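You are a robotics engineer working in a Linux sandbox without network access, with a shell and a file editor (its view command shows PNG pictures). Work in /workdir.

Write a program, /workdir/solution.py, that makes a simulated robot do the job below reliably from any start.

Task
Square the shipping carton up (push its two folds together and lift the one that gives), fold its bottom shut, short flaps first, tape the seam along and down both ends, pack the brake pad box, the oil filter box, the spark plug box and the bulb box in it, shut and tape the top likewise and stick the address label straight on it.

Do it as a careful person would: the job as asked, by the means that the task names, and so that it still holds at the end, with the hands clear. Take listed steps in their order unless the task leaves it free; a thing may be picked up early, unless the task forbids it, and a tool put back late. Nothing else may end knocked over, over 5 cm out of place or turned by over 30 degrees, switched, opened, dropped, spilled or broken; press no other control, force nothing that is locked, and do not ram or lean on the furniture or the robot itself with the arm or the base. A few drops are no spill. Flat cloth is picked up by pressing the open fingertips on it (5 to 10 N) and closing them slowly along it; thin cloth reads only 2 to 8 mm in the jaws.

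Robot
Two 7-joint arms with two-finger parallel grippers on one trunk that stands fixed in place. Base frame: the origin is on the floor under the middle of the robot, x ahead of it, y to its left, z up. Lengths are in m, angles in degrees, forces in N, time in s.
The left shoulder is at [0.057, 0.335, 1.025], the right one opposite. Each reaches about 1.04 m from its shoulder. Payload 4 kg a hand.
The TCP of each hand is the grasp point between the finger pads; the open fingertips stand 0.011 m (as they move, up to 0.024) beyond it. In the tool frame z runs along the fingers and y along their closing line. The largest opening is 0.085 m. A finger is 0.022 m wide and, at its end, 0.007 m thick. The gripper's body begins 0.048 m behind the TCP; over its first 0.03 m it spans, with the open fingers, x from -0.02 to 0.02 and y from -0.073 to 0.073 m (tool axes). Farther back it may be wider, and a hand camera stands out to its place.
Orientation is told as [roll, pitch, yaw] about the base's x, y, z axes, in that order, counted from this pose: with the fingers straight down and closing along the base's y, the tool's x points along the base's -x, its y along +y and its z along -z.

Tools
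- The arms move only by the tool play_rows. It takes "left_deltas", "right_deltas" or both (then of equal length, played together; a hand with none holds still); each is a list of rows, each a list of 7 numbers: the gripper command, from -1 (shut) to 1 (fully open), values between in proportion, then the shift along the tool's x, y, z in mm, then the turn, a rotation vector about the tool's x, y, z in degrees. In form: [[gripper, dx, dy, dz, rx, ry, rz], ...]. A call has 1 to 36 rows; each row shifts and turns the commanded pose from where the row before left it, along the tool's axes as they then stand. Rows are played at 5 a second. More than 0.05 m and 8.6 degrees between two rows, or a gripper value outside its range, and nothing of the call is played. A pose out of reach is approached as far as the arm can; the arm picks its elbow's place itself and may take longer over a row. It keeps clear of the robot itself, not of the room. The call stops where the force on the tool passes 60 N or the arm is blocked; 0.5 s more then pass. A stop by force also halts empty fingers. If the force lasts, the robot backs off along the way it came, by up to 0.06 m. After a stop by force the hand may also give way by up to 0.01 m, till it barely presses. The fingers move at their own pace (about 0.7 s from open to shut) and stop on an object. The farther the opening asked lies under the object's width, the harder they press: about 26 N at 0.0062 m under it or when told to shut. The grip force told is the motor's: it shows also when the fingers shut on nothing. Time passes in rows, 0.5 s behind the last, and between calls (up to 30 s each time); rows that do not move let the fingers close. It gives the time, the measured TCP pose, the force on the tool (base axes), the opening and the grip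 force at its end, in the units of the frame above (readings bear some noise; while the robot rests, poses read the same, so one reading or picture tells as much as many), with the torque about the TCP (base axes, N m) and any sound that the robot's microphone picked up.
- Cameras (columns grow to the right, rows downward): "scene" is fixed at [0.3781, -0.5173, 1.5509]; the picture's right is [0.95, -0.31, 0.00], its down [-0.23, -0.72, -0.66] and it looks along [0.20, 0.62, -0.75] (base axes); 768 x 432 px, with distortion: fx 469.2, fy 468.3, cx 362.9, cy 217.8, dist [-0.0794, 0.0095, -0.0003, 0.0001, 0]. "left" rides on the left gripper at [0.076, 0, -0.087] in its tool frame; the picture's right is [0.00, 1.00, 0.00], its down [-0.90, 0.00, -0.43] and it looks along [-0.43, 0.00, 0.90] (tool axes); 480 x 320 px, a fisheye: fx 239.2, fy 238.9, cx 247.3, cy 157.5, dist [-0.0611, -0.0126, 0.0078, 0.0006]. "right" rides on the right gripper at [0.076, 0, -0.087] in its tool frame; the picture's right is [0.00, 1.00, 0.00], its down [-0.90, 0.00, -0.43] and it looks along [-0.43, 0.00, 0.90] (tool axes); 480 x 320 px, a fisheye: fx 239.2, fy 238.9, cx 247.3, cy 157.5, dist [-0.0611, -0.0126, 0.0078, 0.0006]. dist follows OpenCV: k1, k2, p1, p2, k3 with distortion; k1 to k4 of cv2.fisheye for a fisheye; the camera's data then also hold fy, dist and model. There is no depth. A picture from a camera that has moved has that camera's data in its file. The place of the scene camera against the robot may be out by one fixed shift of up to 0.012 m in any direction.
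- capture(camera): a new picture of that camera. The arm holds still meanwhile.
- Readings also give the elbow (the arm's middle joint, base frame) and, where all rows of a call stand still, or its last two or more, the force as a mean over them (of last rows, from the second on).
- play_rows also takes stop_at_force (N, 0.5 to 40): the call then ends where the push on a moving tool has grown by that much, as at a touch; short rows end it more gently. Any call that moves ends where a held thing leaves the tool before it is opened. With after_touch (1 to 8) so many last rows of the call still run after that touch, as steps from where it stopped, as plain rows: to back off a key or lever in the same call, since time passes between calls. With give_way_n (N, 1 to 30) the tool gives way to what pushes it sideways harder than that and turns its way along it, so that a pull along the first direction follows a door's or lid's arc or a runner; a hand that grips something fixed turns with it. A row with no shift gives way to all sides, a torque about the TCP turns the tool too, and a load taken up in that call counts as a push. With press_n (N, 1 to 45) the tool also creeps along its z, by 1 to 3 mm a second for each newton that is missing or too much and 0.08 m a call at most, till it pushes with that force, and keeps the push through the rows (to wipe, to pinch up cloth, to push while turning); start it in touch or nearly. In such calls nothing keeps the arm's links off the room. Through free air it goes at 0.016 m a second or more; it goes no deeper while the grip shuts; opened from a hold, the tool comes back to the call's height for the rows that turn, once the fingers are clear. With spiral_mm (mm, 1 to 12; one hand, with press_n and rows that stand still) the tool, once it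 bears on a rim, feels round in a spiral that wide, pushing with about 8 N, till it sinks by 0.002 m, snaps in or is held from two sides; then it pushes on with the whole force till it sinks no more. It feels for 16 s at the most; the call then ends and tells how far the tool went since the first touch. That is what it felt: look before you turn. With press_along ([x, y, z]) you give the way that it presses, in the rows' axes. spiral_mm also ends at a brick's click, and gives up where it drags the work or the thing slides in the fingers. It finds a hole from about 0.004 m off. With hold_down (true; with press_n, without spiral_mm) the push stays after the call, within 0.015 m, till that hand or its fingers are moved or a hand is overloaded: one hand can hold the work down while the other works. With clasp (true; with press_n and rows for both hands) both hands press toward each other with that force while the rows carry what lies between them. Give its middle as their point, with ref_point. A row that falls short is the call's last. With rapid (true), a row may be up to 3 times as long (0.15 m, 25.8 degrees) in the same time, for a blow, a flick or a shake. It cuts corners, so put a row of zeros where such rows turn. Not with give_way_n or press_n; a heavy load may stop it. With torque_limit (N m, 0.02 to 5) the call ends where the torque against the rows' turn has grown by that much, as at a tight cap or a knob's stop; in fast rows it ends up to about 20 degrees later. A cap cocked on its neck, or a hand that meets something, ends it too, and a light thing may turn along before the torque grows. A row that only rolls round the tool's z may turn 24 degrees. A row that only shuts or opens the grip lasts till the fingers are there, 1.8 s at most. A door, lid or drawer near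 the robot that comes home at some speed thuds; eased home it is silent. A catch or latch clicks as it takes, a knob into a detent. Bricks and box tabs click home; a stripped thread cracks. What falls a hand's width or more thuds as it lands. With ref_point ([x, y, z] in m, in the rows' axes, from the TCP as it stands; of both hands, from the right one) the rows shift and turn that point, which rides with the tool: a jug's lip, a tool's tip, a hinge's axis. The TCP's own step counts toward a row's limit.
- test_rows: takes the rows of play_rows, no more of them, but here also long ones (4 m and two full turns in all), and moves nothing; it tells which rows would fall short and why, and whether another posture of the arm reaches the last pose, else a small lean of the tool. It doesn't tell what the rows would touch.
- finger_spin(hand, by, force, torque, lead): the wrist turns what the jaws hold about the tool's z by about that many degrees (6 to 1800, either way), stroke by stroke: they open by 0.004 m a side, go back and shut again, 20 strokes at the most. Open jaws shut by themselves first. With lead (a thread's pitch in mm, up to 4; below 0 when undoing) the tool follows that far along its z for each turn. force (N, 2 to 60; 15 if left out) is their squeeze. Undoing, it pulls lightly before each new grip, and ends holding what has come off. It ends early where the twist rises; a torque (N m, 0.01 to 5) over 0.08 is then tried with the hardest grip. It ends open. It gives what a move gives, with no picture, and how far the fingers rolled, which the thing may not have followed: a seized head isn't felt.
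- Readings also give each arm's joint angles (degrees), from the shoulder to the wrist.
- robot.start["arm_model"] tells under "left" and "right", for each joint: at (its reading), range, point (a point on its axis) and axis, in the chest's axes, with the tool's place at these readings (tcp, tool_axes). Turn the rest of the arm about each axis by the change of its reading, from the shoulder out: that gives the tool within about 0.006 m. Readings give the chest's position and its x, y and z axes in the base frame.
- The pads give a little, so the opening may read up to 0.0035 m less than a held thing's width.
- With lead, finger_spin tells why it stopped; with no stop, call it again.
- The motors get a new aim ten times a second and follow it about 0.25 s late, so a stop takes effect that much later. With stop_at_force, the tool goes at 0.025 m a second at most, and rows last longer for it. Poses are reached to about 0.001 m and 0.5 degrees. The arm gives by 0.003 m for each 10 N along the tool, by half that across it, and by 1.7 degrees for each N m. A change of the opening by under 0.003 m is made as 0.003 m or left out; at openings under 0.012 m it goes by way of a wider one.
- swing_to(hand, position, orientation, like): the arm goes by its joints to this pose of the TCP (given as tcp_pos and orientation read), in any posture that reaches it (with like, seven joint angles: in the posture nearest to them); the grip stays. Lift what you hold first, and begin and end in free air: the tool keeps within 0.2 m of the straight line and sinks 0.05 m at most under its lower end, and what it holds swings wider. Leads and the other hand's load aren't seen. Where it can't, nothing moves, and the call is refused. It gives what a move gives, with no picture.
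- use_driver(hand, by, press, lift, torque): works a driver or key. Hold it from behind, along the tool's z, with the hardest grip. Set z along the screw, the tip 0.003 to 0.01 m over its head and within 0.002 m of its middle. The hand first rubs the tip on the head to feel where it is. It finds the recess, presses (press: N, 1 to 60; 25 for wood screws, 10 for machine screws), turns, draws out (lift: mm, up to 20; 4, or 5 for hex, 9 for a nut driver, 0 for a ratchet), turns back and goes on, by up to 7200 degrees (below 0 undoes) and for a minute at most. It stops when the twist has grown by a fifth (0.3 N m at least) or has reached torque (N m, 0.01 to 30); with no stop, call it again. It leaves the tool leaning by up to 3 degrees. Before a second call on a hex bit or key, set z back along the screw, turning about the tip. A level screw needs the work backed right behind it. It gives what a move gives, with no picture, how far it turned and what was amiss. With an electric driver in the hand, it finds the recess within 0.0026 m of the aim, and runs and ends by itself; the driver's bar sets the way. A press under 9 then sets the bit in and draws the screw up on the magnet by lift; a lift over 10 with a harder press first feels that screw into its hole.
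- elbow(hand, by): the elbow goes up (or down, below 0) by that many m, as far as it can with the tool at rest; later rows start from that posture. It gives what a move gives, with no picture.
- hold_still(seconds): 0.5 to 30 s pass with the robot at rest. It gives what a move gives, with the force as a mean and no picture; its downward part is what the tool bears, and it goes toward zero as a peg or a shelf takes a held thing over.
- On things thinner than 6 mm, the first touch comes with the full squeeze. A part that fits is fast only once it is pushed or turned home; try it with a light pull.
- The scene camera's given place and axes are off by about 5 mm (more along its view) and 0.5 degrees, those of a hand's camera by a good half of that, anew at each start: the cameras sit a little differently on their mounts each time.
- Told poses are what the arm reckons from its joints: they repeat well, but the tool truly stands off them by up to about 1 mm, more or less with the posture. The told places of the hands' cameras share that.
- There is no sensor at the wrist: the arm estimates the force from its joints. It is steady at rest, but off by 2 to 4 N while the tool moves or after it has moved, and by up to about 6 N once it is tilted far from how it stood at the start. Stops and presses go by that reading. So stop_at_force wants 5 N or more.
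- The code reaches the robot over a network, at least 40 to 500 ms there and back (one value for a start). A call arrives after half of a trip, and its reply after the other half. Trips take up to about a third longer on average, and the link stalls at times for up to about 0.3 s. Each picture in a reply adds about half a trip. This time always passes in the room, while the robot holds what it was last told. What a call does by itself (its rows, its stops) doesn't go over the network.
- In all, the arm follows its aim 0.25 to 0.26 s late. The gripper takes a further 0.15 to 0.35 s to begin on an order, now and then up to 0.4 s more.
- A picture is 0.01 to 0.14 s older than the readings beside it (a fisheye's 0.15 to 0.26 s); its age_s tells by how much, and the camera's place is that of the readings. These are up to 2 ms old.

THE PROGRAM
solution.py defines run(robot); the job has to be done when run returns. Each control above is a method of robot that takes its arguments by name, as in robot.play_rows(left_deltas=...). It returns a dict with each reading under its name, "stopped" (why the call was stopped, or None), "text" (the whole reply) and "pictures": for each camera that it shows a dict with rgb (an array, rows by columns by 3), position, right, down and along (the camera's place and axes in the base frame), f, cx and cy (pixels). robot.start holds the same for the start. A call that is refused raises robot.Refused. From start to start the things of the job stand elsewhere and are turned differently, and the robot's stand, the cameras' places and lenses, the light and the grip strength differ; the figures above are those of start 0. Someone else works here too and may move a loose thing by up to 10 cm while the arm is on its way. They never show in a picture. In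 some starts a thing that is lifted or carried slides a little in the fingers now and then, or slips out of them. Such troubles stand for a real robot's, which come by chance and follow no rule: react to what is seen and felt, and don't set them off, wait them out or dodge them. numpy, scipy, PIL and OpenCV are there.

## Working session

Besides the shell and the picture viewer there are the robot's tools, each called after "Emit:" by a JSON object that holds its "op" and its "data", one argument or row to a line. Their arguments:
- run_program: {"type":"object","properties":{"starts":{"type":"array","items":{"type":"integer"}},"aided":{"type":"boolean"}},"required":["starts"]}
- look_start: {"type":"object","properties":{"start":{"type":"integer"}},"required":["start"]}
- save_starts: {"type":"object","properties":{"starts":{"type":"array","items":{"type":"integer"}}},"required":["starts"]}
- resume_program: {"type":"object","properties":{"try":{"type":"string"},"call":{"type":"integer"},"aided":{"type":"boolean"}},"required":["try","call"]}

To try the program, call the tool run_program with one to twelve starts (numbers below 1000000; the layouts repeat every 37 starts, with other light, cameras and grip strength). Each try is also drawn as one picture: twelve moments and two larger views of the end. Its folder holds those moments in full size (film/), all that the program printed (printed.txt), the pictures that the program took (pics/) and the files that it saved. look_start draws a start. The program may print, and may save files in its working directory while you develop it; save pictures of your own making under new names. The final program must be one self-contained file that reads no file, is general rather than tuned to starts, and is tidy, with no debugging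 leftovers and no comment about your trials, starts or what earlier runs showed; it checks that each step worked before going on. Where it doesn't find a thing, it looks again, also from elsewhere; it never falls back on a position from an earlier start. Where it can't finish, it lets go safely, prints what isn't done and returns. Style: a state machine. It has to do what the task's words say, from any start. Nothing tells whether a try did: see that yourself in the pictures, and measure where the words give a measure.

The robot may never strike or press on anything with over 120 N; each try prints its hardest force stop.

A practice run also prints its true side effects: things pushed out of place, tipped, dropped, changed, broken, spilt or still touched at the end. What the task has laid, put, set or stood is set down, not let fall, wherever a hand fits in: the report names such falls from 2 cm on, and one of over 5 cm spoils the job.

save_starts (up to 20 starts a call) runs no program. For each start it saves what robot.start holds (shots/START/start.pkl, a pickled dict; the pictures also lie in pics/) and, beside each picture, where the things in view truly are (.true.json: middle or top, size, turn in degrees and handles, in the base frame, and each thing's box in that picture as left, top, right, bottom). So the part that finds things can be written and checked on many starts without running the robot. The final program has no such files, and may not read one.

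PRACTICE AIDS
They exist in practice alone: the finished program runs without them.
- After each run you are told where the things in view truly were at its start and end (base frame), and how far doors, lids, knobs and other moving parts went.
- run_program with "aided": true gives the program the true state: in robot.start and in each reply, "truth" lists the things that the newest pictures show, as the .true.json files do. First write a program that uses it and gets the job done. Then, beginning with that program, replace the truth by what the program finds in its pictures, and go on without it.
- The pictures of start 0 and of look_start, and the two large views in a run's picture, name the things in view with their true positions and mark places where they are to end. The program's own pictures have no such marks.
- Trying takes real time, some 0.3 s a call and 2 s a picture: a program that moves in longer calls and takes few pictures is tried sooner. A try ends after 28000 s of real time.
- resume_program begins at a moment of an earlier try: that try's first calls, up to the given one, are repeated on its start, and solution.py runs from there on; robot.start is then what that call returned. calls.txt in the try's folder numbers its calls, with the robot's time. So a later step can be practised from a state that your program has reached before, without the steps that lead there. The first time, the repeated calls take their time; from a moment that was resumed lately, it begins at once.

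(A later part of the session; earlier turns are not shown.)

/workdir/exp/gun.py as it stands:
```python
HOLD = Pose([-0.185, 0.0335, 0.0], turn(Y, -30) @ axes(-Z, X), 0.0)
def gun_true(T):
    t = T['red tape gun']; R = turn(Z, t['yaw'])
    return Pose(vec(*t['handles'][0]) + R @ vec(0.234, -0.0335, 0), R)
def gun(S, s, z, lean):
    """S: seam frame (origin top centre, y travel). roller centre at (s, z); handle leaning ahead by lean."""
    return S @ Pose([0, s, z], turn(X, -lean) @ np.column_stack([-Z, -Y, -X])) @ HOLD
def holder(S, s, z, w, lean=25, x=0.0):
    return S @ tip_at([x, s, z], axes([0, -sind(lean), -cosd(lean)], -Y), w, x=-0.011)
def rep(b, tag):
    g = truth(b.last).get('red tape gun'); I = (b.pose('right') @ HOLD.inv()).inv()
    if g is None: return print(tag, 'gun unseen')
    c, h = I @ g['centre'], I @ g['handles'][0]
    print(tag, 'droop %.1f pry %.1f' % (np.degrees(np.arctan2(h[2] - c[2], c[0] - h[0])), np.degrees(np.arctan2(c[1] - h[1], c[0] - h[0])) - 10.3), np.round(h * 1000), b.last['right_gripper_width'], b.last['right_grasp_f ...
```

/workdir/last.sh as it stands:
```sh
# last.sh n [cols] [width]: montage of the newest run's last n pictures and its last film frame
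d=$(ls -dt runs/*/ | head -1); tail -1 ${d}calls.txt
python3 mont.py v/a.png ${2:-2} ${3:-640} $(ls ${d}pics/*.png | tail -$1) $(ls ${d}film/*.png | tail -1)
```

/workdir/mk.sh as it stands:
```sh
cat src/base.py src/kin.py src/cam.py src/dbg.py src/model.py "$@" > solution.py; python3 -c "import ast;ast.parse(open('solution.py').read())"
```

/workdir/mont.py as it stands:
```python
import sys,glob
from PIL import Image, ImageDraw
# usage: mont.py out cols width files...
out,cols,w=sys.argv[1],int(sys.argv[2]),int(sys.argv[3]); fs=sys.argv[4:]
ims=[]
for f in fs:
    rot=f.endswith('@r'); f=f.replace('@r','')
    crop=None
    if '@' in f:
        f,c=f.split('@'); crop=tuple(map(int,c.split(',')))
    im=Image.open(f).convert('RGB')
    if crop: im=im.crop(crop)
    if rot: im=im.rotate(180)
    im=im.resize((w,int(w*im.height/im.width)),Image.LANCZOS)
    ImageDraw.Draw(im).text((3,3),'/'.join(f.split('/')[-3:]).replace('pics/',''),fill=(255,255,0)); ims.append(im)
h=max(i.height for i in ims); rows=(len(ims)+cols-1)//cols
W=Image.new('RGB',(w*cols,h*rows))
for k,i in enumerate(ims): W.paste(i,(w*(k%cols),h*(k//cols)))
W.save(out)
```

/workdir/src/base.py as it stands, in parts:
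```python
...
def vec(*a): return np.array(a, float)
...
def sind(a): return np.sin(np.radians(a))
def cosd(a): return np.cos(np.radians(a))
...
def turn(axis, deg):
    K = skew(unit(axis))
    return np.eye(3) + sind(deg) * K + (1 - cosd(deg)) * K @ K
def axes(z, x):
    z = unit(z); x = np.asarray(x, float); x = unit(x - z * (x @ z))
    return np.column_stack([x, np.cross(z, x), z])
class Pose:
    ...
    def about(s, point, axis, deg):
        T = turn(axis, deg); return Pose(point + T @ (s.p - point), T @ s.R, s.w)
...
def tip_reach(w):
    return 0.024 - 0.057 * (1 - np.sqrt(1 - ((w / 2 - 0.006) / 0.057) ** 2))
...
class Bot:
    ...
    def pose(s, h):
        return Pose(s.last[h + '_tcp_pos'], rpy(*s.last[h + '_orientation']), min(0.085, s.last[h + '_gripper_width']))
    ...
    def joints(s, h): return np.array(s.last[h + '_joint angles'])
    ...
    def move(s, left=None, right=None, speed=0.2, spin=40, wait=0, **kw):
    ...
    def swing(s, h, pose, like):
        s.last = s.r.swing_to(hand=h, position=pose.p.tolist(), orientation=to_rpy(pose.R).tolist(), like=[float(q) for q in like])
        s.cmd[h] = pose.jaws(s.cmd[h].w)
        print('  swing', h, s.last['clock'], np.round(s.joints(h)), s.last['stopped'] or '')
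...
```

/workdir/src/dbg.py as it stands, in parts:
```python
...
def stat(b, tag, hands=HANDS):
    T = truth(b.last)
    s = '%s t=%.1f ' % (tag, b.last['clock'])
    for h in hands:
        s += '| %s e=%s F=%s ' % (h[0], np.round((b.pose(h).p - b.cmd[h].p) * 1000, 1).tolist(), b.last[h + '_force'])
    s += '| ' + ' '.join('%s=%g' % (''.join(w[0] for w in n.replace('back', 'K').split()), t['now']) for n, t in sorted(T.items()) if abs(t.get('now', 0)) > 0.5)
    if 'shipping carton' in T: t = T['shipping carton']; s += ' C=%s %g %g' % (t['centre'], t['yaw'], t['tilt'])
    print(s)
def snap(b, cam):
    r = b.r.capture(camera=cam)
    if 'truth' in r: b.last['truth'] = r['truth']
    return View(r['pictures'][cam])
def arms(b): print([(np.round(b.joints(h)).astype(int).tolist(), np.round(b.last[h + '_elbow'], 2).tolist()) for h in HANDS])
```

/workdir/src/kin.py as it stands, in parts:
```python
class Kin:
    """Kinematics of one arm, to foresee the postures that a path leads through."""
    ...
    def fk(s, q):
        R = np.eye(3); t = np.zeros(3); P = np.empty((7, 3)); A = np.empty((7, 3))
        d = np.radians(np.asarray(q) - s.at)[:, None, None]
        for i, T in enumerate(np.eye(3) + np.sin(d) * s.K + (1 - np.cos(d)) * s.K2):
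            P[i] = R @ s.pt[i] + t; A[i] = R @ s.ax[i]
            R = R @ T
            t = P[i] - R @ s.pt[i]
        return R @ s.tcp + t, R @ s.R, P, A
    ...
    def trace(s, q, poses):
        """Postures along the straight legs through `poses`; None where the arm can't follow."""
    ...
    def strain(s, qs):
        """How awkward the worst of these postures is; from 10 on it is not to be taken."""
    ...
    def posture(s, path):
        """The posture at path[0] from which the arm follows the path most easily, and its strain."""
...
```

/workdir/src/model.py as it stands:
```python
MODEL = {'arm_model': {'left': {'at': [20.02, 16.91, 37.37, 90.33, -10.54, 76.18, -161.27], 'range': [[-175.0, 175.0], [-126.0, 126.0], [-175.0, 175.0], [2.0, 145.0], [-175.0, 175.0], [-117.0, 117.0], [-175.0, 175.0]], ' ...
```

```bash
cd /workdir && cat > t.py <<'E'
exec(open('dev.py').read()); exec(open('src/model.py').read()); exec(open('exp/gun.py').read())
k=Kin(MODEL,'right')
H = Pose([0.781, -0.4455, 0.769]) @ HOLD
for yaw,cx,cy in ((18,0.566,-0.0815),(45,0.6,-0.08),(45,0.6,0.0),(60,0.6,0.0),(30,0.62,-0.05)):
  S = Pose([cx,cy, 0.916], turn(Z, yaw))
  path = [H,(H + 0.28 * Z).about(H.p + 0.28 * Z, X, 50),gun(S, -0.17, 0.03, -5), gun(S, -0.126, -0.055, -10), gun(S, -0.126, 0.012, -5), gun(S, 0, 0.012, 20), gun(S, 0.126, 0.012, 50), gun(S, 0.126, -0.055, 55)]
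  c,q=k.posture(path); print(yaw,c,q)
  for p in path:
    t=k.trace(q,[p]);q=t[-1]; print(np.round(p.p,2), np.round(p.R[:,2],2), np.round(q), np.round(k.fk(q)[2][3],2), np.round(k.fk(q)[2][5],2), round(k.strain(t),1))
E
python3 t.py; grep -h "joint angles" -r runs/032_start5/calls.txt | tail -2; head -5 runs/032_start5/calls.txt
```

```text
18 1.97791416958772 [-12.2623  42.7714   0.     117.8478  31.5529 -11.744  -20.3354]
[ 0.6  -0.41  0.77] [ 0.5   0.   -0.87] [-12.  43.   0. 118.  32. -12. -20.] [ 0.34 -0.4   1.33] [ 0.44 -0.41  1.04] 0.0
[ 0.6  -0.41  1.05] [ 0.5   0.66 -0.56] [-76.  63. -89.  90.  18.  49. -10.] [ 0.14 -0.69  1.22] [ 0.44 -0.62  1.22] 1.6
[ 0.63 -0.29  1.13] [ 0.81  0.31 -0.5 ] [ -62.   18.  -66.  111.  -55.    9. -107.] [ 0.11 -0.45  1.43] [ 0.38 -0.39  1.28] 1.6
[ 0.63 -0.26  1.04] [ 0.8   0.35 -0.49] [ -60.   44.  -82.  122.  -49.  -22. -103.] [ 0.2  -0.58  1.33] [ 0.38 -0.37  1.19] 1.4
[ 0.62 -0.25  1.11] [ 0.81  0.31 -0.5 ] [-61.  22. -75. 116. -66.  -4. -98.] [ 0.12 -0.47  1.42] [ 0.37 -0.34  1.26] 1.4
[ 0.56 -0.05  1.11] [ 0.88  0.1  -0.47] [ -2.  22. -64. 113. -82. -57. -87.] [ 0.21 -0.34  1.42] [ 0.28 -0.08  1.26] 1.3
[0.49 0.15 1.07] [ 0.94 -0.1  -0.32] [ 50.  49. -46.  83. -78. -98. -67.] [ 0.27 -0.09  1.31] [0.2  0.18 1.17] 1.6
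[0.49 0.16 0.99] [ 0.95 -0.12 -0.29] [  54.   58.  -42.   83.  -75. -100.  -71.] [ 0.27 -0.05  1.25] [0.19 0.2  1.08] 2.0
45 1.1773048528946048 [-17.1178  43.1911  -6.8804 117.6746  10.7045 -10.1021   2.2998]
[ 0.6  -0.41  0.77] [ 0.5   0.   -0.87] [-17.  43.  -7. 118.  11. -10.   2.] [ 0.33 -0.42  1.33] [ 0.44 -0.41  1.04] 0.0
[ 0.6  -0.41  1.05] [ 0.5   0.66 -0.56] [-75.  54. -76.  91.  -2.  48.   6.] [ 0.13 -0.66  1.28] [ 0.44 -0.62  1.22] 1.2
[ 0.76 -0.24  1.13] [ 0.58  0.64 -0.5 ] [ -32.   38.  -39.   75.  -38.   41. -108.] [ 0.27 -0.47  1.36] [ 0.58 -0.43  1.28] 1.2
[ 0.74 -0.22  1.04] [ 0.55  0.67 -0.49] [-36.  45. -45.  86. -43.  31. -98.] [ 0.29 -0.51  1.33] [ 0.56 -0.42  1.19] 0.4
[ 0.72 -0.2   1.11] [ 0.58  0.64 -0.5 ] [ -34.   36.  -43.   84.  -41.   34. -104.] [ 0.26 -0.47  1.37] [ 0.54 -0.4   1.26] 0.4
[ 0.58 -0.06  1.11] [ 0.73  0.49 -0.47] [-31.  20. -67. 116. -52. -12. -91.] [ 0.17 -0.41  1.42] [ 0.35 -0.21  1.26] 0.9
[0.43 0.09 1.07] [ 0.88  0.34 -0.32] [ 34.  30. -55. 122. -68. -77. -79.] [ 0.24 -0.22  1.39] [ 0.15 -0.01  1.17] 0.9
[0.42 0.1  0.99] [ 0.9   0.32 -0.29] [ 44.  44. -47. 125. -61. -90. -88.] [ 0.27 -0.14  1.33] [0.14 0.   1.08] 1.1
45 1.309303735359988 [-16.1424  43.0757  -5.4457 117.6825  15.7542 -10.315   -3.0921]
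[ 0.6  -0.41  0.77] [ 0.5   0.   -0.87] [-16.  43.  -5. 118.  16. -10.  -3.] [ 0.33 -0.42  1.33] [ 0.44 -0.41  1.04] 0.0
[ 0.6  -0.41  1.05] [ 0.5   0.66 -0.56] [-76.  56. -79.  90.   3.  48.   2.] [ 0.13 -0.67  1.27] [ 0.44 -0.62  1.22] 1.3
[ 0.76 -0.16  1.13] [ 0.58  0.64 -0.5 ] [ -24.   37.  -38.   77.  -37.   33. -113.] [ 0.28 -0.44  1.36] [ 0.58 -0.35  1.28] 1.3
[ 0.74 -0.14  1.04] [ 0.55  0.67 -0.49] [ -28.   45.  -47.   88.  -42.   22. -103.] [ 0.31 -0.47  1.33] [ 0.56 -0.34  1.19] 0.5
[ 0.72 -0.12  1.11] [ 0.58  0.64 -0.5 ] [ -25.   35.  -42.   86.  -40.   26. -110.] [ 0.27 -0.43  1.37] [ 0.54 -0.32  1.26] 0.5
[0.58 0.02 1.11] [ 0.73  0.49 -0.47] [  11.   15.  -29.  111.  -51.  -10. -103.] [ 0.17 -0.32  1.43] [ 0.35 -0.13  1.26] 0.5
[0.43 0.17 1.07] [ 0.88  0.34 -0.32] [ 59.  30. -25. 109. -74. -64. -77.] [ 0.17 -0.16  1.39] [0.15 0.07 1.17] 0.7
[0.42 0.18 0.99] [ 0.9   0.32 -0.29] [ 64.  41. -22. 111. -68. -73. -86.] [ 0.19 -0.09  1.34] [0.14 0.08 1.08] 1.3
60 1.0971421179775807 [-19.5735  43.5359 -10.1941 117.5526  -0.2627  -9.886   14.2732]
[ 0.6  -0.41  0.77] [ 0.5   0.   -0.87] [-20.  44. -10. 118.  -0. -10.  14.] [ 0.33 -0.43  1.33] [ 0.44 -0.41  1.04] 0.0
[ 0.6  -0.41  1.05] [ 0.5   0.66 -0.56] [-74.  49. -68.  91. -12.  49.  15.] [ 0.14 -0.63  1.31] [ 0.44 -0.62  1.22] 0.9
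[ 0.79 -0.11  1.13] [ 0.4   0.77 -0.5 ] [ -14.   48.  -30.   52.  -35.   55. -111.] [ 0.36 -0.41  1.31] [ 0.67 -0.35  1.28] 0.9
[ 0.77 -0.1   1.04] [ 0.36  0.79 -0.49] [ -17.   51.  -34.   66.  -39.   46. -103.] [ 0.37 -0.43  1.29] [ 0.65 -0.34  1.19] 0.2
[ 0.75 -0.09  1.11] [ 0.4   0.77 -0.5 ] [ -16.   44.  -34.   66.  -38.   47. -106.] [ 0.34 -0.41  1.33] [ 0.63 -0.33  1.26] 0.2
[0.57 0.02 1.11] [ 0.58  0.66 -0.47] [-23.  26. -63. 109. -51.  -2. -80.] [ 0.22 -0.41  1.41] [ 0.39 -0.19  1.26] 0.8
[0.39 0.12 1.07] [ 0.76  0.56 -0.32] [ 26.  29. -61. 128. -57. -68. -79.] [ 0.24 -0.25  1.4 ] [ 0.15 -0.05  1.17] 1.1
[0.38 0.13 0.99] [ 0.79  0.55 -0.29] [ 40.  44. -52. 133. -48. -87. -87.] [ 0.29 -0.15  1.33] [ 0.13 -0.04  1.08] 1.0
30 1.5683003852845383 [-17.1178  43.1911  -6.8804 117.6746  10.7045 -10.1021   2.2998]
[ 0.6  -0.41  0.77] [ 0.5   0.   -0.87] [-17.  43.  -7. 118.  11. -10.   2.] [ 0.33 -0.42  1.33] [ 0.44 -0.41  1.04] 0.0
[ 0.6  -0.41  1.05] [ 0.5   0.66 -0.56] [-75.  54. -76.  91.  -2.  48.   6.] [ 0.13 -0.66  1.28] [ 0.44 -0.62  1.22] 1.2
[ 0.73 -0.24  1.13] [ 0.73  0.47 -0.5 ] [ -32.   27.  -37.   91.  -49.   23. -108.] [ 0.22 -0.44  1.4 ] [ 0.5  -0.39  1.28] 1.2
[ 0.72 -0.22  1.04] [ 0.71  0.51 -0.49] [-40.  41. -56. 101. -59.   5. -90.] [ 0.26 -0.51  1.35] [ 0.5  -0.37  1.19] 0.7
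[ 0.71 -0.2   1.11] [ 0.73  0.47 -0.5 ] [ -31.   26.  -40.   98.  -57.   16. -102.] [ 0.21 -0.43  1.4 ] [ 0.48 -0.35  1.26] 0.7
[ 0.6  -0.02  1.11] [ 0.84  0.28 -0.47] [ 13.  16. -30. 110. -76. -25. -86.] [ 0.17 -0.31  1.43] [ 0.35 -0.11  1.26] 0.4
[0.5  0.16 1.07] [ 0.94  0.1  -0.32] [ 54.  39. -30.  94. -80. -76. -70.] [ 0.22 -0.12  1.35] [0.21 0.13 1.17] 1.1
[0.49 0.17 0.99] [ 0.95  0.08 -0.29] [ 58.  48. -27.  95. -75. -80. -76.] [ 0.23 -0.07  1.31] [0.2  0.15 1.08] 1.6
1 8.5 s swing_to
2 17.0 s swing_to
3 17.2 s capture
4 20.3 s play_rows
5 22.8 s play_rows
```

```bash
cd /workdir && cat > exp/e10.py <<'E'
def run(robot):
    b = Bot(robot); b.holding.add('right'); arms(b)
    S = Pose([0.566, -0.0815, 0.916], turn(Z, 18))
    path = [gun(S, -0.17, 0.03, -5), gun(S, -0.126, -0.055, -10), gun(S, -0.126, 0.012, -5), gun(S, 0, 0.012, 20), gun(S, 0.126, 0.012, 50), gun(S, 0.126, -0.055, 55)]
    try: b.swing('right', path[0], [-62, 18, -66, 111, -55, 9, -107])
    except robot.Refused as e: print(e); b.move(right=path[0])
    rep(b, 'ready'); arms(b)
    k = b.kin['right']; qs = k.trace(b.joints('right'), path); print(k.strain(qs), qs and qs[-1])
    b.move(left=[holder(S, 0.085, 0.07, 0.085), holder(S, 0.085, 0.012, 0.085), holder(S, 0.085, 0.006, 0.065), holder(S, 0.085, 0.0, 0.045), holder(S, 0.085, -0.016, 0.045)], speed=0.05)
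    snap(b, 'left'); snap(b, 'right'); snap(b, 'scene'); stat(b, 'held')
E
sh mk.sh exp/gun.py exp/e10.py
```

```text
(no output)
```

Emit:
{"op": "resume_program", "data": {
  "try": "runs/032_start5",
  "call": 56,
  "aided": true
}}

```text
start 5: the program ran to its end; ended at 163 s after 5 calls; force stops 0; side effects: pk carton back bottom is still touched; pk carton front bottom is still touched; pk gun is still touched; picture: runs/033_start5/film.png
truly, at the start (base frame, m): shipping carton middle [0.615, 0.01, 0.742], turned -90.0 degrees; brake pad box middle [0.491, 0.229, 0.755], turned 143.0 degrees; shipping carton inside top [0.572, 0.01, 0.818], turned -90.0 degrees; oil filter box middle [0.52, 0.335, 0.764], turned -102.0 degrees; spark plug box middle [0.605, 0.215, 0.753], turned -90.0 degrees; bulb box middle [0.61, 0.335, 0.759], turned -81.0 degrees; address label middle [0.762, 0.255, 0.815], turned -90.0 degrees; shipping carton back bottom flap middle [0.528, -0.14, 0.751], turned to 0.0 degrees (shut 90.0, open 0.0); shipping carton right bottom flap middle [0.532, -0.175, 0.744], turned to -0.0 degrees (shut 90.0, open 0.0); shipping carton front bottom flap middle [0.528, 0.01, 0.742], turned to 0.0 degrees (shut 90.0, open 0.0); shipping carton left bottom flap middle [0.532, 0.045, 0.748], turned to 0.0 degrees (shut 90.0, open 0.0); shipping carton back wall middle [0.614, -0.14, 0.751], turned to 178.0 degrees (shut 90.0, open 0.0); shipping carton right wall middle [0.614, -0.175, 0.744], turned to 2.0 degrees (shut 90.0, open 0.0); shipping carton left wall middle [0.615, 0.045, 0.748], turned to 2.0 degrees (shut 90.0, open 0.0); label feeder middle [0.765, 0.255, 0.777], turned -90.0 degrees; shipping carton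 back top flap middle [0.701, -0.14, 0.751], turned to 0.0 degrees (shut 90.0, open 0.0)
truly, at the end (base frame, m): shipping carton middle [0.497, -0.103, 0.864], turned -72.0 degrees; shipping carton inside top [0.57, -0.079, 0.906], turned -72.0 degrees; spark plug box middle [0.605, 0.215, 0.753], turned -90.0 degrees; bulb box middle [0.61, 0.335, 0.759], turned -81.0 degrees; address label middle [0.762, 0.255, 0.815], turned -90.0 degrees; shipping carton left bottom flap middle [0.547, -0.01, 0.907], turned to 91.6 degrees (shut 90.0, open 0.0); red tape gun middle [0.638, -0.303, 1.082], turned 103.0 degrees; shipping carton front bottom flap middle [0.534, -0.091, 0.912], turned to 90.4 degrees (shut 90.0, open 0.0); shipping carton back bottom flap middle [0.608, -0.069, 0.912], turned to 90.4 degrees (shut 90.0, open 0.0); shipping carton back wall middle [0.644, -0.057, 0.864], turned to 91.0 degrees (shut 90.0, open 0.0); shipping carton right bottom flap middle [0.594, -0.15, 0.907], turned to 91.1 degrees (shut 90.0, open 0.0); shipping carton front top flap middle [0.496, -0.103, 0.778], turned to -2.3 degrees (shut 90.0, open 0.0); shipping carton right wall middle [0.606, -0.186, 0.864], turned to 89.0 degrees (shut 90.0, open 0.0); shipping carton right top flap middle [0.606, -0.186, 0.781], turned to 0.0 degrees (shut 90.0, open 0.0); label feeder middle [0.765, 0.255, 0.777], turned -90.0 degrees
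truly, parts that move: shipping carton back bottom flap turns from 90 (shut) to 0 (open) degrees: 0 at the start, 0 to 90.4 on the way, 90.4 at the end; shipping carton right bottom flap turns from 90 (shut) to 0 (open) degrees: -0 at the start, -0 to 91.1 on the way, 91.1 at the end; shipping carton front bottom flap turns from 90 (shut) to 0 (open) degrees: 0 at the start, 0 to 90.4 on the way, 90.4 at the end; shipping carton left bottom flap turns from 90 (shut) to 0 (open) degrees: 0 at the start, 0 to 91.6 on the way, 91.6 at the end; shipping carton back wall turns from 90 (shut) to 0 (open) degrees: 178 at the start, 91 to 178 on the way, 91 at the end; shipping carton right wall turns from 90 (shut) to 0 (open) degrees: 2 at the start, 2 to 89 on the way, 89 at the end; shipping carton left wall turns from 90 (shut) to 0 (open) degrees: 2 at the start, 2 to 89 on the way, 89 at the end; shipping carton back top flap turns from 90 (shut) to 0 (open) degrees: 0 at the start, 0 to 4.2 on the way, 4.2 at the end
[([20, 25, -22, 91, 7, 41, 6], [0.22, 0.28, 1.41]), ([-70, 42, -56, 91, -26, 52, 26], [0.15, -0.6, 1.34])]
  swing right 157.9 [ -62.   18.  -65.  111.  -57.   10. -105.] 
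ready droop 0.6 pry 0.6 [-234.   34.    1.] 0.022 40.7
[([20, 25, -22, 91, 7, 41, 6], [0.22, 0.28, 1.41]), ([-62, 18, -65, 111, -57, 10, -105], [0.11, -0.44, 1.43])]
1.9821328026445508 [ 53.7102  57.7087 -42.5187  82.9493 -74.5287 -99.9999 -70.9271]
held t=161.9 | l e=[2.4, -1.4, 13.0] F=[-2.0, 0.3, 20.3] | r e=[-0.5, -0.3, -0.3] F=[0.6, 0.6, -4.6] | Kbf=90.4 Kw=91 fbf=90.4 ftf=-2.3 lbf=91.6 rbf=91.1 rw=89 C=[0.497, -0.103, 0.864] -72 90
```

```bash
cd /workdir && sh last.sh 3; tail -3 runs/033_start5/calls.txt; cat > exp/e11.py <<'E'
def run(robot):
    b = Bot(robot); b.holding.add('right')
    S = Pose([0.570, -0.080, 0.916], turn(Z, 18))
    b.cmd['left'] = b.pose('left') + vec(-0.0024, 0.0014, -0.013)
    b.move(right=[gun(S, -0.15, -0.05, -10)], speed=0.1); stat(b, 'near')
    for s in (-0.128, -0.122, -0.116):
        b.move(right=[gun(S, s, -0.05, -10)], speed=0.03); stat(b, 'in')
    rep(b, 'in')
    b.move(right=[gun(S, -0.118, -0.005, -10)], speed=0.03); stat(b, 'up')
    b.move(right=[gun(S, -0.1135 - 0.007 * cosd(a), 0.007 * sind(a) - 0.003, -10 + a / 9) for a in (0, 30, 60, 90)], speed=0.03); stat(b, 'corner')
    b.move(right=[gun(S, -0.05, 0.005, 5)], speed=0.03); stat(b, 'top'); rep(b, 'top')
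    snap(b, 'left'); snap(b, 'right'); snap(b, 'scene')
E
sh mk.sh exp/gun.py exp/e11.py
```

```text
61 162.5 s capture
59 162.1 s capture
60 162.2 s capture
61 162.5 s capture
```

View /workdir/v/a.png

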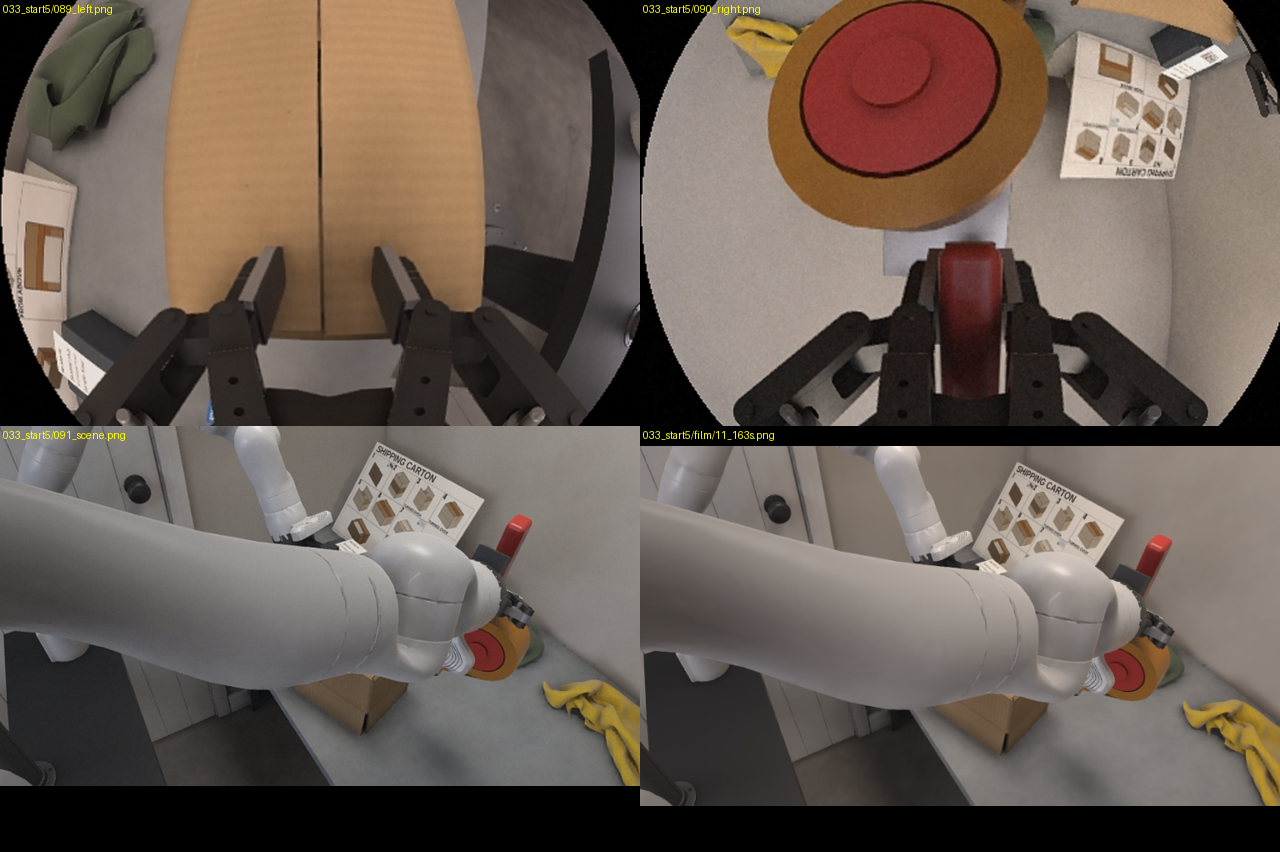

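Emit:
{"op": "resume_program", "data": {
  "try": "runs/033_start5",
  "call": 61,
  "aided": true
}}

```text
start 5: the program ran to its end; ended at 176 s after 10 calls; force stops 0; side effects: pk carton back bottom is still touched; pk carton front bottom is still touched; pk gun is still touched; picture: runs/034_start5/film.png
truly, at the start (base frame, m): shipping carton middle [0.615, 0.01, 0.742], turned -90.0 degrees; brake pad box middle [0.491, 0.229, 0.755], turned 143.0 degrees; shipping carton inside top [0.572, 0.01, 0.818], turned -90.0 degrees; oil filter box middle [0.52, 0.335, 0.764], turned -102.0 degrees; spark plug box middle [0.605, 0.215, 0.753], turned -90.0 degrees; bulb box middle [0.61, 0.335, 0.759], turned -81.0 degrees; address label middle [0.762, 0.255, 0.815], turned -90.0 degrees; shipping carton back bottom flap middle [0.528, -0.14, 0.751], turned to 0.0 degrees (shut 90.0, open 0.0); shipping carton right bottom flap middle [0.532, -0.175, 0.744], turned to -0.0 degrees (shut 90.0, open 0.0); shipping carton front bottom flap middle [0.528, 0.01, 0.742], turned to 0.0 degrees (shut 90.0, open 0.0); shipping carton left bottom flap middle [0.532, 0.045, 0.748], turned to 0.0 degrees (shut 90.0, open 0.0); shipping carton back wall middle [0.614, -0.14, 0.751], turned to 178.0 degrees (shut 90.0, open 0.0); shipping carton right wall middle [0.614, -0.175, 0.744], turned to 2.0 degrees (shut 90.0, open 0.0); shipping carton left wall middle [0.615, 0.045, 0.748], turned to 2.0 degrees (shut 90.0, open 0.0); label feeder middle [0.765, 0.255, 0.777], turned -90.0 degrees; shipping carton back top flap middle [0.701, -0.14, 0.751], turned to 0.0 degrees (shut 90.0, open 0.0)
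truly, at the end (base frame, m): shipping carton middle [0.498, -0.103, 0.864], turned -72.0 degrees; brake pad box middle [0.491, 0.229, 0.755], turned 143.0 degrees; shipping carton inside top [0.57, -0.079, 0.906], turned -72.0 degrees; oil filter box middle [0.52, 0.335, 0.764], turned -102.0 degrees; spark plug box middle [0.605, 0.215, 0.753], turned -90.0 degrees; bulb box middle [0.61, 0.335, 0.759], turned -81.0 degrees; address label middle [0.762, 0.255, 0.815], turned -90.0 degrees; shipping carton left bottom flap middle [0.547, -0.01, 0.907], turned to 92.4 degrees (shut 90.0, open 0.0); red tape gun middle [0.597, -0.162, 1.07], turned -78.0 degrees; shipping carton left wall middle [0.536, 0.026, 0.864], turned to 89.0 degrees (shut 90.0, open 0.0); shipping carton front bottom flap middle [0.534, -0.091, 0.912], turned to 90.4 degrees (shut 90.0, open 0.0); shipping carton back bottom flap middle [0.608, -0.069, 0.912], turned to 90.5 degrees (shut 90.0, open 0.0); shipping carton back wall middle [0.644, -0.057, 0.864], turned to 91.0 degrees (shut 90.0, open 0.0); shipping carton right bottom flap middle [0.595, -0.15, 0.906], turned to 93.3 degrees (shut 90.0, open 0.0); shipping carton front top flap middle [0.496, -0.103, 0.778], turned to -2.4 degrees (shut 90.0, open 0.0); shipping carton right wall middle [0.606, -0.186, 0.864], turned to 89.0 degrees (shut 90.0, open 0.0)
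truly, parts that move: shipping carton back bottom flap turns from 90 (shut) to 0 (open) degrees: 0 at the start, 0 to 90.5 on the way, 90.5 at the end; shipping carton right bottom flap turns from 90 (shut) to 0 (open) degrees: -0 at the start, -0 to 93.3 on the way, 93.3 at the end; shipping carton front bottom flap turns from 90 (shut) to 0 (open) degrees: 0 at the start, 0 to 90.4 on the way, 90.4 at the end; shipping carton left bottom flap turns from 90 (shut) to 0 (open) degrees: 0 at the start, 0 to 92.4 on the way, 92.4 at the end; shipping carton back wall turns from 90 (shut) to 0 (open) degrees: 178 at the start, 91 to 178 on the way, 91 at the end; shipping carton right wall turns from 90 (shut) to 0 (open) degrees: 2 at the start, 2 to 89 on the way, 89 at the end; shipping carton left wall turns from 90 (shut) to 0 (open) degrees: 2 at the start, 2 to 89 on the way, 89 at the end; shipping carton back top flap turns from 90 (shut) to 0 (open) degrees: 0 at the start, 0 to 4.3 on the way, 4.3 at the end
near t=164.2 | l e=[2.3, -1.4, 13.0] F=[-2.1, 0.2, 19.7] | r e=[0.0, 0.7, 0.6] F=[-0.7, -0.2, -4.0] | Kbf=90.4 Ktf=4.2 fbf=90.4 ftf=-2.3 lbf=91.6 lw=89 rbf=91.1 rw=89 C=[0.497, -0.103, 0.864] -72 90
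in t=165.6 | l e=[2.3, -1.5, 12.9] F=[-2.1, 0.1, 19.8] | r e=[0.3, 0.3, 0.5] F=[1.4, -0.3, -5.2] | Kbf=90.4 Ktf=4.2 fbf=90.4 ftf=-2.3 lbf=91.6 lw=89 rbf=91.1 rw=89 C=[0.497, -0.103, 0.864] -72 90
in t=166.5 | l e=[2.3, -1.5, 12.9] F=[-2.1, 0.2, 19.7] | r e=[0.4, -1.3, 0.8] F=[1.4, -3.8, -5.0] | Kbf=90.4 Ktf=4.2 fbf=90.4 ftf=-2.3 lbf=91.6 lw=89 rbf=91.1 rw=89 C=[0.497, -0.103, 0.864] -72 90
  ! 167.3 ['heard: rip']
in t=167.3 | l e=[2.3, -1.5, 12.9] F=[-2.3, 0.3, 19.8] | r e=[0.8, -2.8, 0.3] F=[2.0, -5.2, -4.0] | Kbf=90.4 Ktf=4.2 fbf=90.4 ftf=-2.3 lbf=91.6 lw=89 rbf=91.1 rw=89 C=[0.497, -0.103, 0.864] -72 90
in droop 1.1 pry 1.0 [-234.   33.    1.] 0.022 41.1
  ! 169.6 ['heard: rip']
up t=169.6 | l e=[2.3, -1.5, 12.9] F=[-2.3, 0.6, 19.9] | r e=[0.3, -1.9, 0.0] F=[1.6, -3.1, -5.1] | Kbf=90.4 Ktf=4.2 fbf=90.4 ftf=-2.3 lbf=91.6 lw=89 rbf=91.1 rw=89 C=[0.497, -0.103, 0.864] -72 90
  ! 172.2 ['heard: rip']
corner t=172.2 | l e=[2.2, -1.5, 12.9] F=[-2.2, 0.3, 19.9] | r e=[-0.1, -1.0, 0.8] F=[3.0, -3.4, -1.5] | Kbf=90.4 Ktf=4.2 fbf=90.4 ftf=-2.3 lbf=91.6 lw=89 rbf=91.1 rw=89 C=[0.497, -0.103, 0.864] -72 90
  ! 175.7 ['heard: rip']
top t=175.7 | l e=[2.3, -1.4, 12.8] F=[-1.8, -0.1, 19.3] | r e=[0.1, 1.3, 4.7] F=[0.8, -2.1, 4.7] | Kbf=90.5 Ktf=4.3 fbf=90.4 ftf=-2.4 lbf=92.4 lw=89 rbf=93.3 rw=89 C=[0.498, -0.103, 0.864] -72 90
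top droop -1.2 pry -0.6 [-234.   34.   -2.] 0.022 40.8
```

```bash
cd /workdir && sh last.sh 3
```

```text
71 176.3 s capture
```

View /workdir/v/a.png

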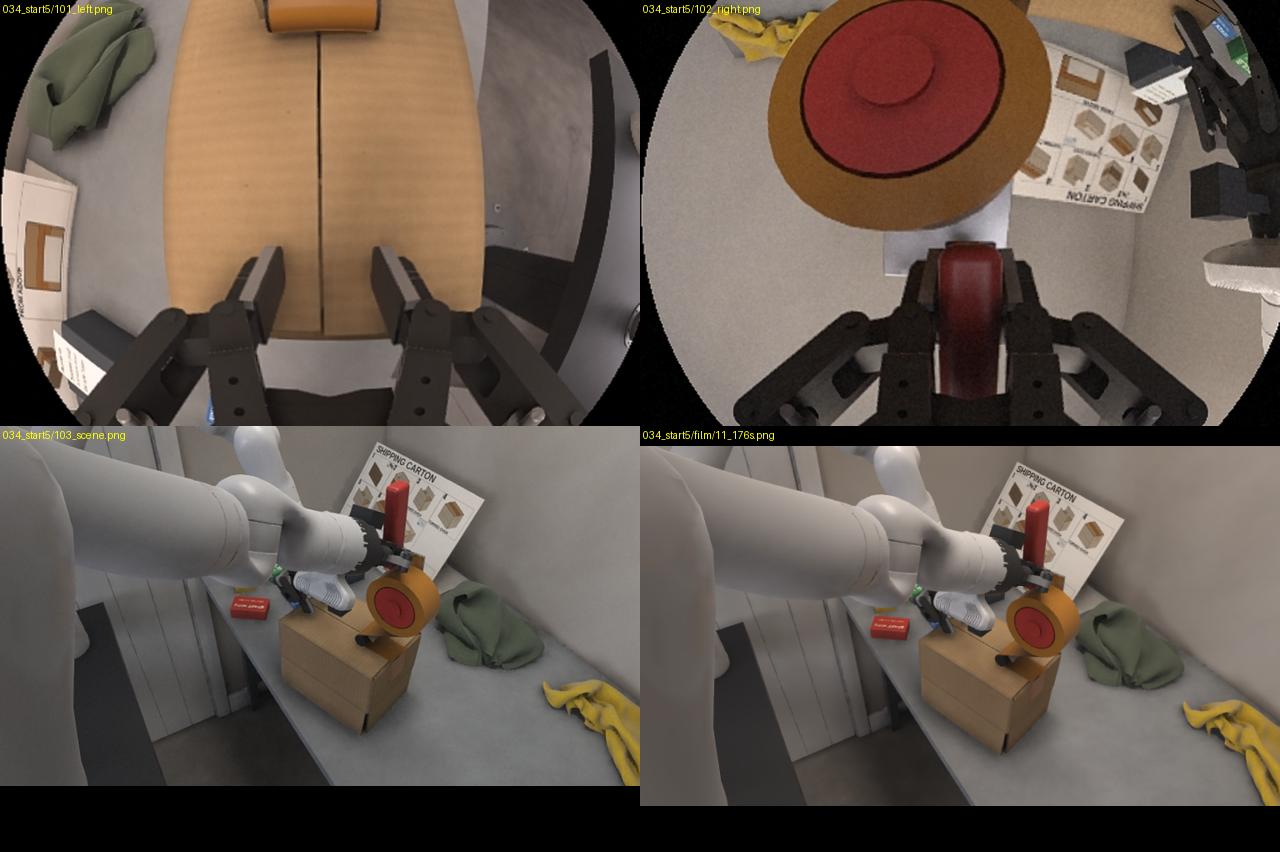

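```bash
cd /workdir && cat > crop.py <<'E'
import sys,cv2,glob
# crop.py x0 y0 x1 y1 zoom files...
x0,y0,x1,y1,z=map(int,sys.argv[1:6]); import numpy as np
ims=[cv2.resize(cv2.imread(f)[y0:y1,x0:x1],None,fx=z,fy=z,interpolation=cv2.INTER_CUBIC) for f in sys.argv[6:]]
c=min(len(ims),max(1,1600//ims[0].shape[1]))
while len(ims)%c: ims.append(ims[0]*0)
cv2.imwrite('v/a.png',np.vstack([np.hstack(ims[i:i+c]) for i in range(0,len(ims),c)]))
E
python3 crop.py 310 130 530 380 3 runs/034_start5/pics/103_scene.png
```

```text
(no output)
```

View /workdir/v/a.png

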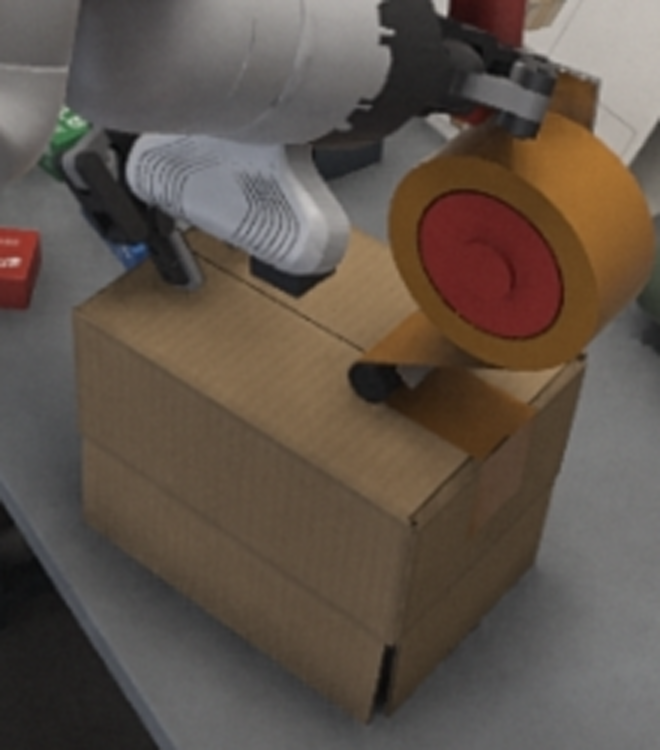

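```bash
cd /workdir && cat >> exp/gun.py <<'E'
def support(R, w, n):
    """Offset from the TCP to the fingertip corner that lies foremost against normal n."""
    c = vec(0.011, w / 2 + 0.007, 0) * -np.clip(R.T @ n * 20, -1, 1) + tip_reach(w) * Z
    return R @ c
def touch(point, n, R, w): return Pose(np.asarray(point, float) - support(R, w, n), R, w)
E
cat > exp/e11.py <<'E'
def run(robot):
    b = Bot(robot); b.holding.add('right')
    S = Pose([0.570, -0.080, 0.916], turn(Z, 18))
    b.cmd['left'] = b.pose('left') + vec(-0.0024, 0.0014, -0.013)
    b.cmd['right'] = gun(S, -0.05, 0.005, 5)
    def side(z): return S @ touch([0.055, 0.06, z], Z, axes([-0.3, -0.35, -1], X), 0.0)
    b.move(left=[holder(S, 0.095, 0.02, 0.045), side(0.02), side(-0.012)], speed=0.06); stat(b, 'side'); arms(b)
    b.move(right=[gun(S, 0.03, 0.006, 30), gun(S, 0.1135, 0.006, 58)], speed=0.05); stat(b, 'top'); rep(b, 'top')
    snap(b, 'left'); snap(b, 'scene')
    b.move(right=[gun(S, 0.1135 + 0.006 * sind(a), 0.006 * cosd(a), 58) for a in (30, 60, 90)], speed=0.03); stat(b, 'corner')
    b.move(right=[gun(S, 0.117, -0.02, 58)], speed=0.03); stat(b, 'down')
    b.move(right=[gun(S, 0.117, -0.065, 58)], speed=0.03); stat(b, 'down'); rep(b, 'down'); arms(b)
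    snap(b, 'scene')
    for L in (52, 46, 40, 34):
        b.move(right=[gun(S, 0.117 + max(0, 0.026 * cosd(L) - 0.012 - 0.011 * sind(L)), -0.065, L)], speed=0.03); stat(b, 'tilt%d' % L, ['right'])
    snap(b, 'left'); snap(b, 'scene')
E
sh mk.sh exp/gun.py exp/e11.py
```

```text
(no output)
```

Emit:
{"op": "resume_program", "data": {
  "try": "runs/034_start5",
  "call": 71,
  "aided": true
}}

```text
start 5: the program ran to its end; ended at 201 s after 15 calls; force stops 0; side effects: pk carton back bottom is still touched; pk gun is still touched; picture: runs/035_start5/film.png
truly, at the start (base frame, m): shipping carton middle [0.615, 0.01, 0.742], turned -90.0 degrees; brake pad box middle [0.491, 0.229, 0.755], turned 143.0 degrees; shipping carton inside top [0.572, 0.01, 0.818], turned -90.0 degrees; oil filter box middle [0.52, 0.335, 0.764], turned -102.0 degrees; spark plug box middle [0.605, 0.215, 0.753], turned -90.0 degrees; bulb box middle [0.61, 0.335, 0.759], turned -81.0 degrees; address label middle [0.762, 0.255, 0.815], turned -90.0 degrees; shipping carton back bottom flap middle [0.528, -0.14, 0.751], turned to 0.0 degrees (shut 90.0, open 0.0); shipping carton right bottom flap middle [0.532, -0.175, 0.744], turned to -0.0 degrees (shut 90.0, open 0.0); shipping carton front bottom flap middle [0.528, 0.01, 0.742], turned to 0.0 degrees (shut 90.0, open 0.0); shipping carton left bottom flap middle [0.532, 0.045, 0.748], turned to 0.0 degrees (shut 90.0, open 0.0); shipping carton back wall middle [0.614, -0.14, 0.751], turned to 178.0 degrees (shut 90.0, open 0.0); shipping carton right wall middle [0.614, -0.175, 0.744], turned to 2.0 degrees (shut 90.0, open 0.0); shipping carton left wall middle [0.615, 0.045, 0.748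], turned to 2.0 degrees (shut 90.0, open 0.0); label feeder middle [0.765, 0.255, 0.777], turned -90.0 degrees; shipping carton back top flap middle [0.701, -0.14, 0.751], turned to 0.0 degrees (shut 90.0, open 0.0)
truly, at the end (base frame, m): shipping carton middle [0.494, -0.105, 0.864], turned -71.0 degrees; brake pad box middle [0.491, 0.229, 0.755], turned 143.0 degrees; shipping carton inside top [0.567, -0.08, 0.906], turned -71.0 degrees; oil filter box middle [0.52, 0.335, 0.764], turned -102.0 degrees; spark plug box middle [0.605, 0.215, 0.753], turned -90.0 degrees; bulb box middle [0.61, 0.335, 0.759], turned -81.0 degrees; address label middle [0.762, 0.255, 0.815], turned -90.0 degrees; shipping carton left bottom flap middle [0.543, -0.012, 0.906], turned to 92.7 degrees (shut 90.0, open 0.0); red tape gun middle [0.521, 0.056, 1.034], turned -86.0 degrees; shipping carton back bottom flap middle [0.604, -0.07, 0.912], turned to 90.5 degrees (shut 90.0, open 0.0); shipping carton back wall middle [0.641, -0.058, 0.864], turned to 91.0 degrees (shut 90.0, open 0.0); shipping carton left wall middle [0.532, 0.024, 0.864], turned to 89.0 degrees (shut 90.0, open 0.0); shipping carton front bottom flap middle [0.53, -0.093, 0.912], turned to 90.5 degrees (shut 90.0, open 0.0); shipping carton right bottom flap middle [0.592, -0.151, 0.906], turned to 93.5 degrees (shut 90.0, open 0.0); shipping carton back top flap middle [0.64, -0.058, 0.778], turned to 1.8 degrees (shut 90.0, open 0.0); shipping carton left top flap middle [0.532, 0.024, 0.781], turned to -0.0 degrees (shut 90.0, open 0.0)
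truly, parts that move: shipping carton back bottom flap turns from 90 (shut) to 0 (open) degrees: 0 at the start, 0 to 90.5 on the way, 90.5 at the end; shipping carton right bottom flap turns from 90 (shut) to 0 (open) degrees: -0 at the start, -0 to 93.6 on the way, 93.5 at the end; shipping carton front bottom flap turns from 90 (shut) to 0 (open) degrees: 0 at the start, 0 to 90.5 on the way, 90.5 at the end; shipping carton left bottom flap turns from 90 (shut) to 0 (open) degrees: 0 at the start, 0 to 92.7 on the way, 92.7 at the end; shipping carton back wall turns from 90 (shut) to 0 (open) degrees: 178 at the start, 91 to 178 on the way, 91 at the end; shipping carton right wall turns from 90 (shut) to 0 (open) degrees: 2 at the start, 2 to 89 on the way, 89 at the end; shipping carton left wall turns from 90 (shut) to 0 (open) degrees: 2 at the start, 2 to 89 on the way, 89 at the end; shipping carton back top flap turns from 90 (shut) to 0 (open) degrees: 0 at the start, 0 to 2.6 on the way, 1.8 at the end
  ! 178.1 ['stopped in row 4 (left hand): the held thing left the tool; the commanded pose is now the measured one']
side t=182.0 | l e=[0.7, 0.2, 8.3] F=[-3.0, 2.4, 13.2] | r e=[0.7, 0.8, 4.6] F=[0.5, 0.4, 4.2] | Kbf=90.5 Kw=91 fbf=90.4 lbf=92.4 rbf=93.4 rw=89 C=[0.495, -0.104, 0.864] -72 90
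[([15, 51, -12, 54, -16, 76, -34], [0.37, 0.25, 1.29]), ([-36, 16, -71, 118, -72, -25, -99], [0.14, -0.4, 1.43])]
  ! 189.4 ['heard: rip, rip']
top t=189.4 | l e=[2.1, -0.5, 8.4] F=[0.1, 0.1, 10.2] | r e=[1.9, -3.4, -1.0] F=[0.6, -1.1, 0.1] | Kbf=90.5 Kw=91 fbf=90.5 ftf=3.6 lbf=92.7 rbf=93.6 rw=89 C=[0.495, -0.105, 0.864] -71 90
top droop -6.3 pry 1.4 [-235.   33.   -7.] 0.0223 40.6
  ! 190.9 ['right hand out of reach, approached as far as the arm can: row 2 (row 2: the arm would meet the other arm; short by 0.003 m and 0.0 degrees)']
corner t=190.9 | l e=[2.1, -0.5, 8.4] F=[-0.1, 0.2, 10.4] | r e=[3.7, -8.4, 5.1] F=[0.8, -1.5, -0.1] | Kbf=90.5 Ktf=2.6 Kw=91 fbf=90.5 lbf=92.7 lw=89 rbf=93.6 C=[0.495, -0.105, 0.864] -71 90
down t=192.3 | l e=[1.7, -0.6, 8.4] F=[-0.6, 0.2, 10.4] | r e=[2.7, -7.3, 11.1] F=[1.4, 1.1, 9.0] | Kbf=90.5 Ktf=2.3 Kw=91 fbf=90.5 lbf=92.7 lw=89 rbf=93.6 C=[0.495, -0.105, 0.864] -71 90
down t=194.6 | l e=[1.3, -1.0, 8.5] F=[-0.8, 0.1, 10.4] | r e=[3.4, -8.1, 11.4] F=[1.1, 1.3, 11.2] | Kbf=90.5 Ktf=2.1 Kw=91 fbf=90.5 lbf=92.7 lw=89 rbf=93.6 C=[0.495, -0.105, 0.864] -71 90
down droop -9.4 pry 19.3 [-235.   16.  -11.] 0.0308 40.9
[([15, 50, -12, 54, -16, 76, -34], [0.37, 0.25, 1.29]), ([55, 59, -39, 83, -74, -101, -68], [0.27, -0.04, 1.25])]
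tilt52 t=196.3 | r e=[2.5, -7.4, 11.7] F=[-0.7, 1.7, 10.2] | Kbf=90.5 Ktf=2 Kw=91 fbf=90.5 lbf=92.7 lw=89 rbf=93.6 C=[0.495, -0.105, 0.864] -71 90
tilt46 t=197.8 | r e=[2.3, -8.4, 11.8] F=[0.7, 1.0, 12.4] | Kbf=90.5 Ktf=2 Kw=91 fbf=90.5 lbf=92.7 lw=89 rbf=93.6 C=[0.495, -0.105, 0.864] -71 90
tilt40 t=199.2 | r e=[2.1, -7.1, 13.2] F=[0.4, 1.8, 13.1] | Kbf=90.5 Ktf=2 Kw=91 fbf=90.5 lbf=92.7 lw=89 rbf=93.6 C=[0.495, -0.105, 0.864] -71 90
tilt34 t=200.5 | r e=[2.6, -8.1, 14.5] F=[1.3, 2.0, 15.2] | Kbf=90.5 Ktf=1.8 Kw=91 fbf=90.5 lbf=92.7 lw=89 rbf=93.6 C=[0.494, -0.105, 0.864] -71 90
```

```bash
cd /workdir && sh last.sh 5
```

```text
86 200.8 s capture
```

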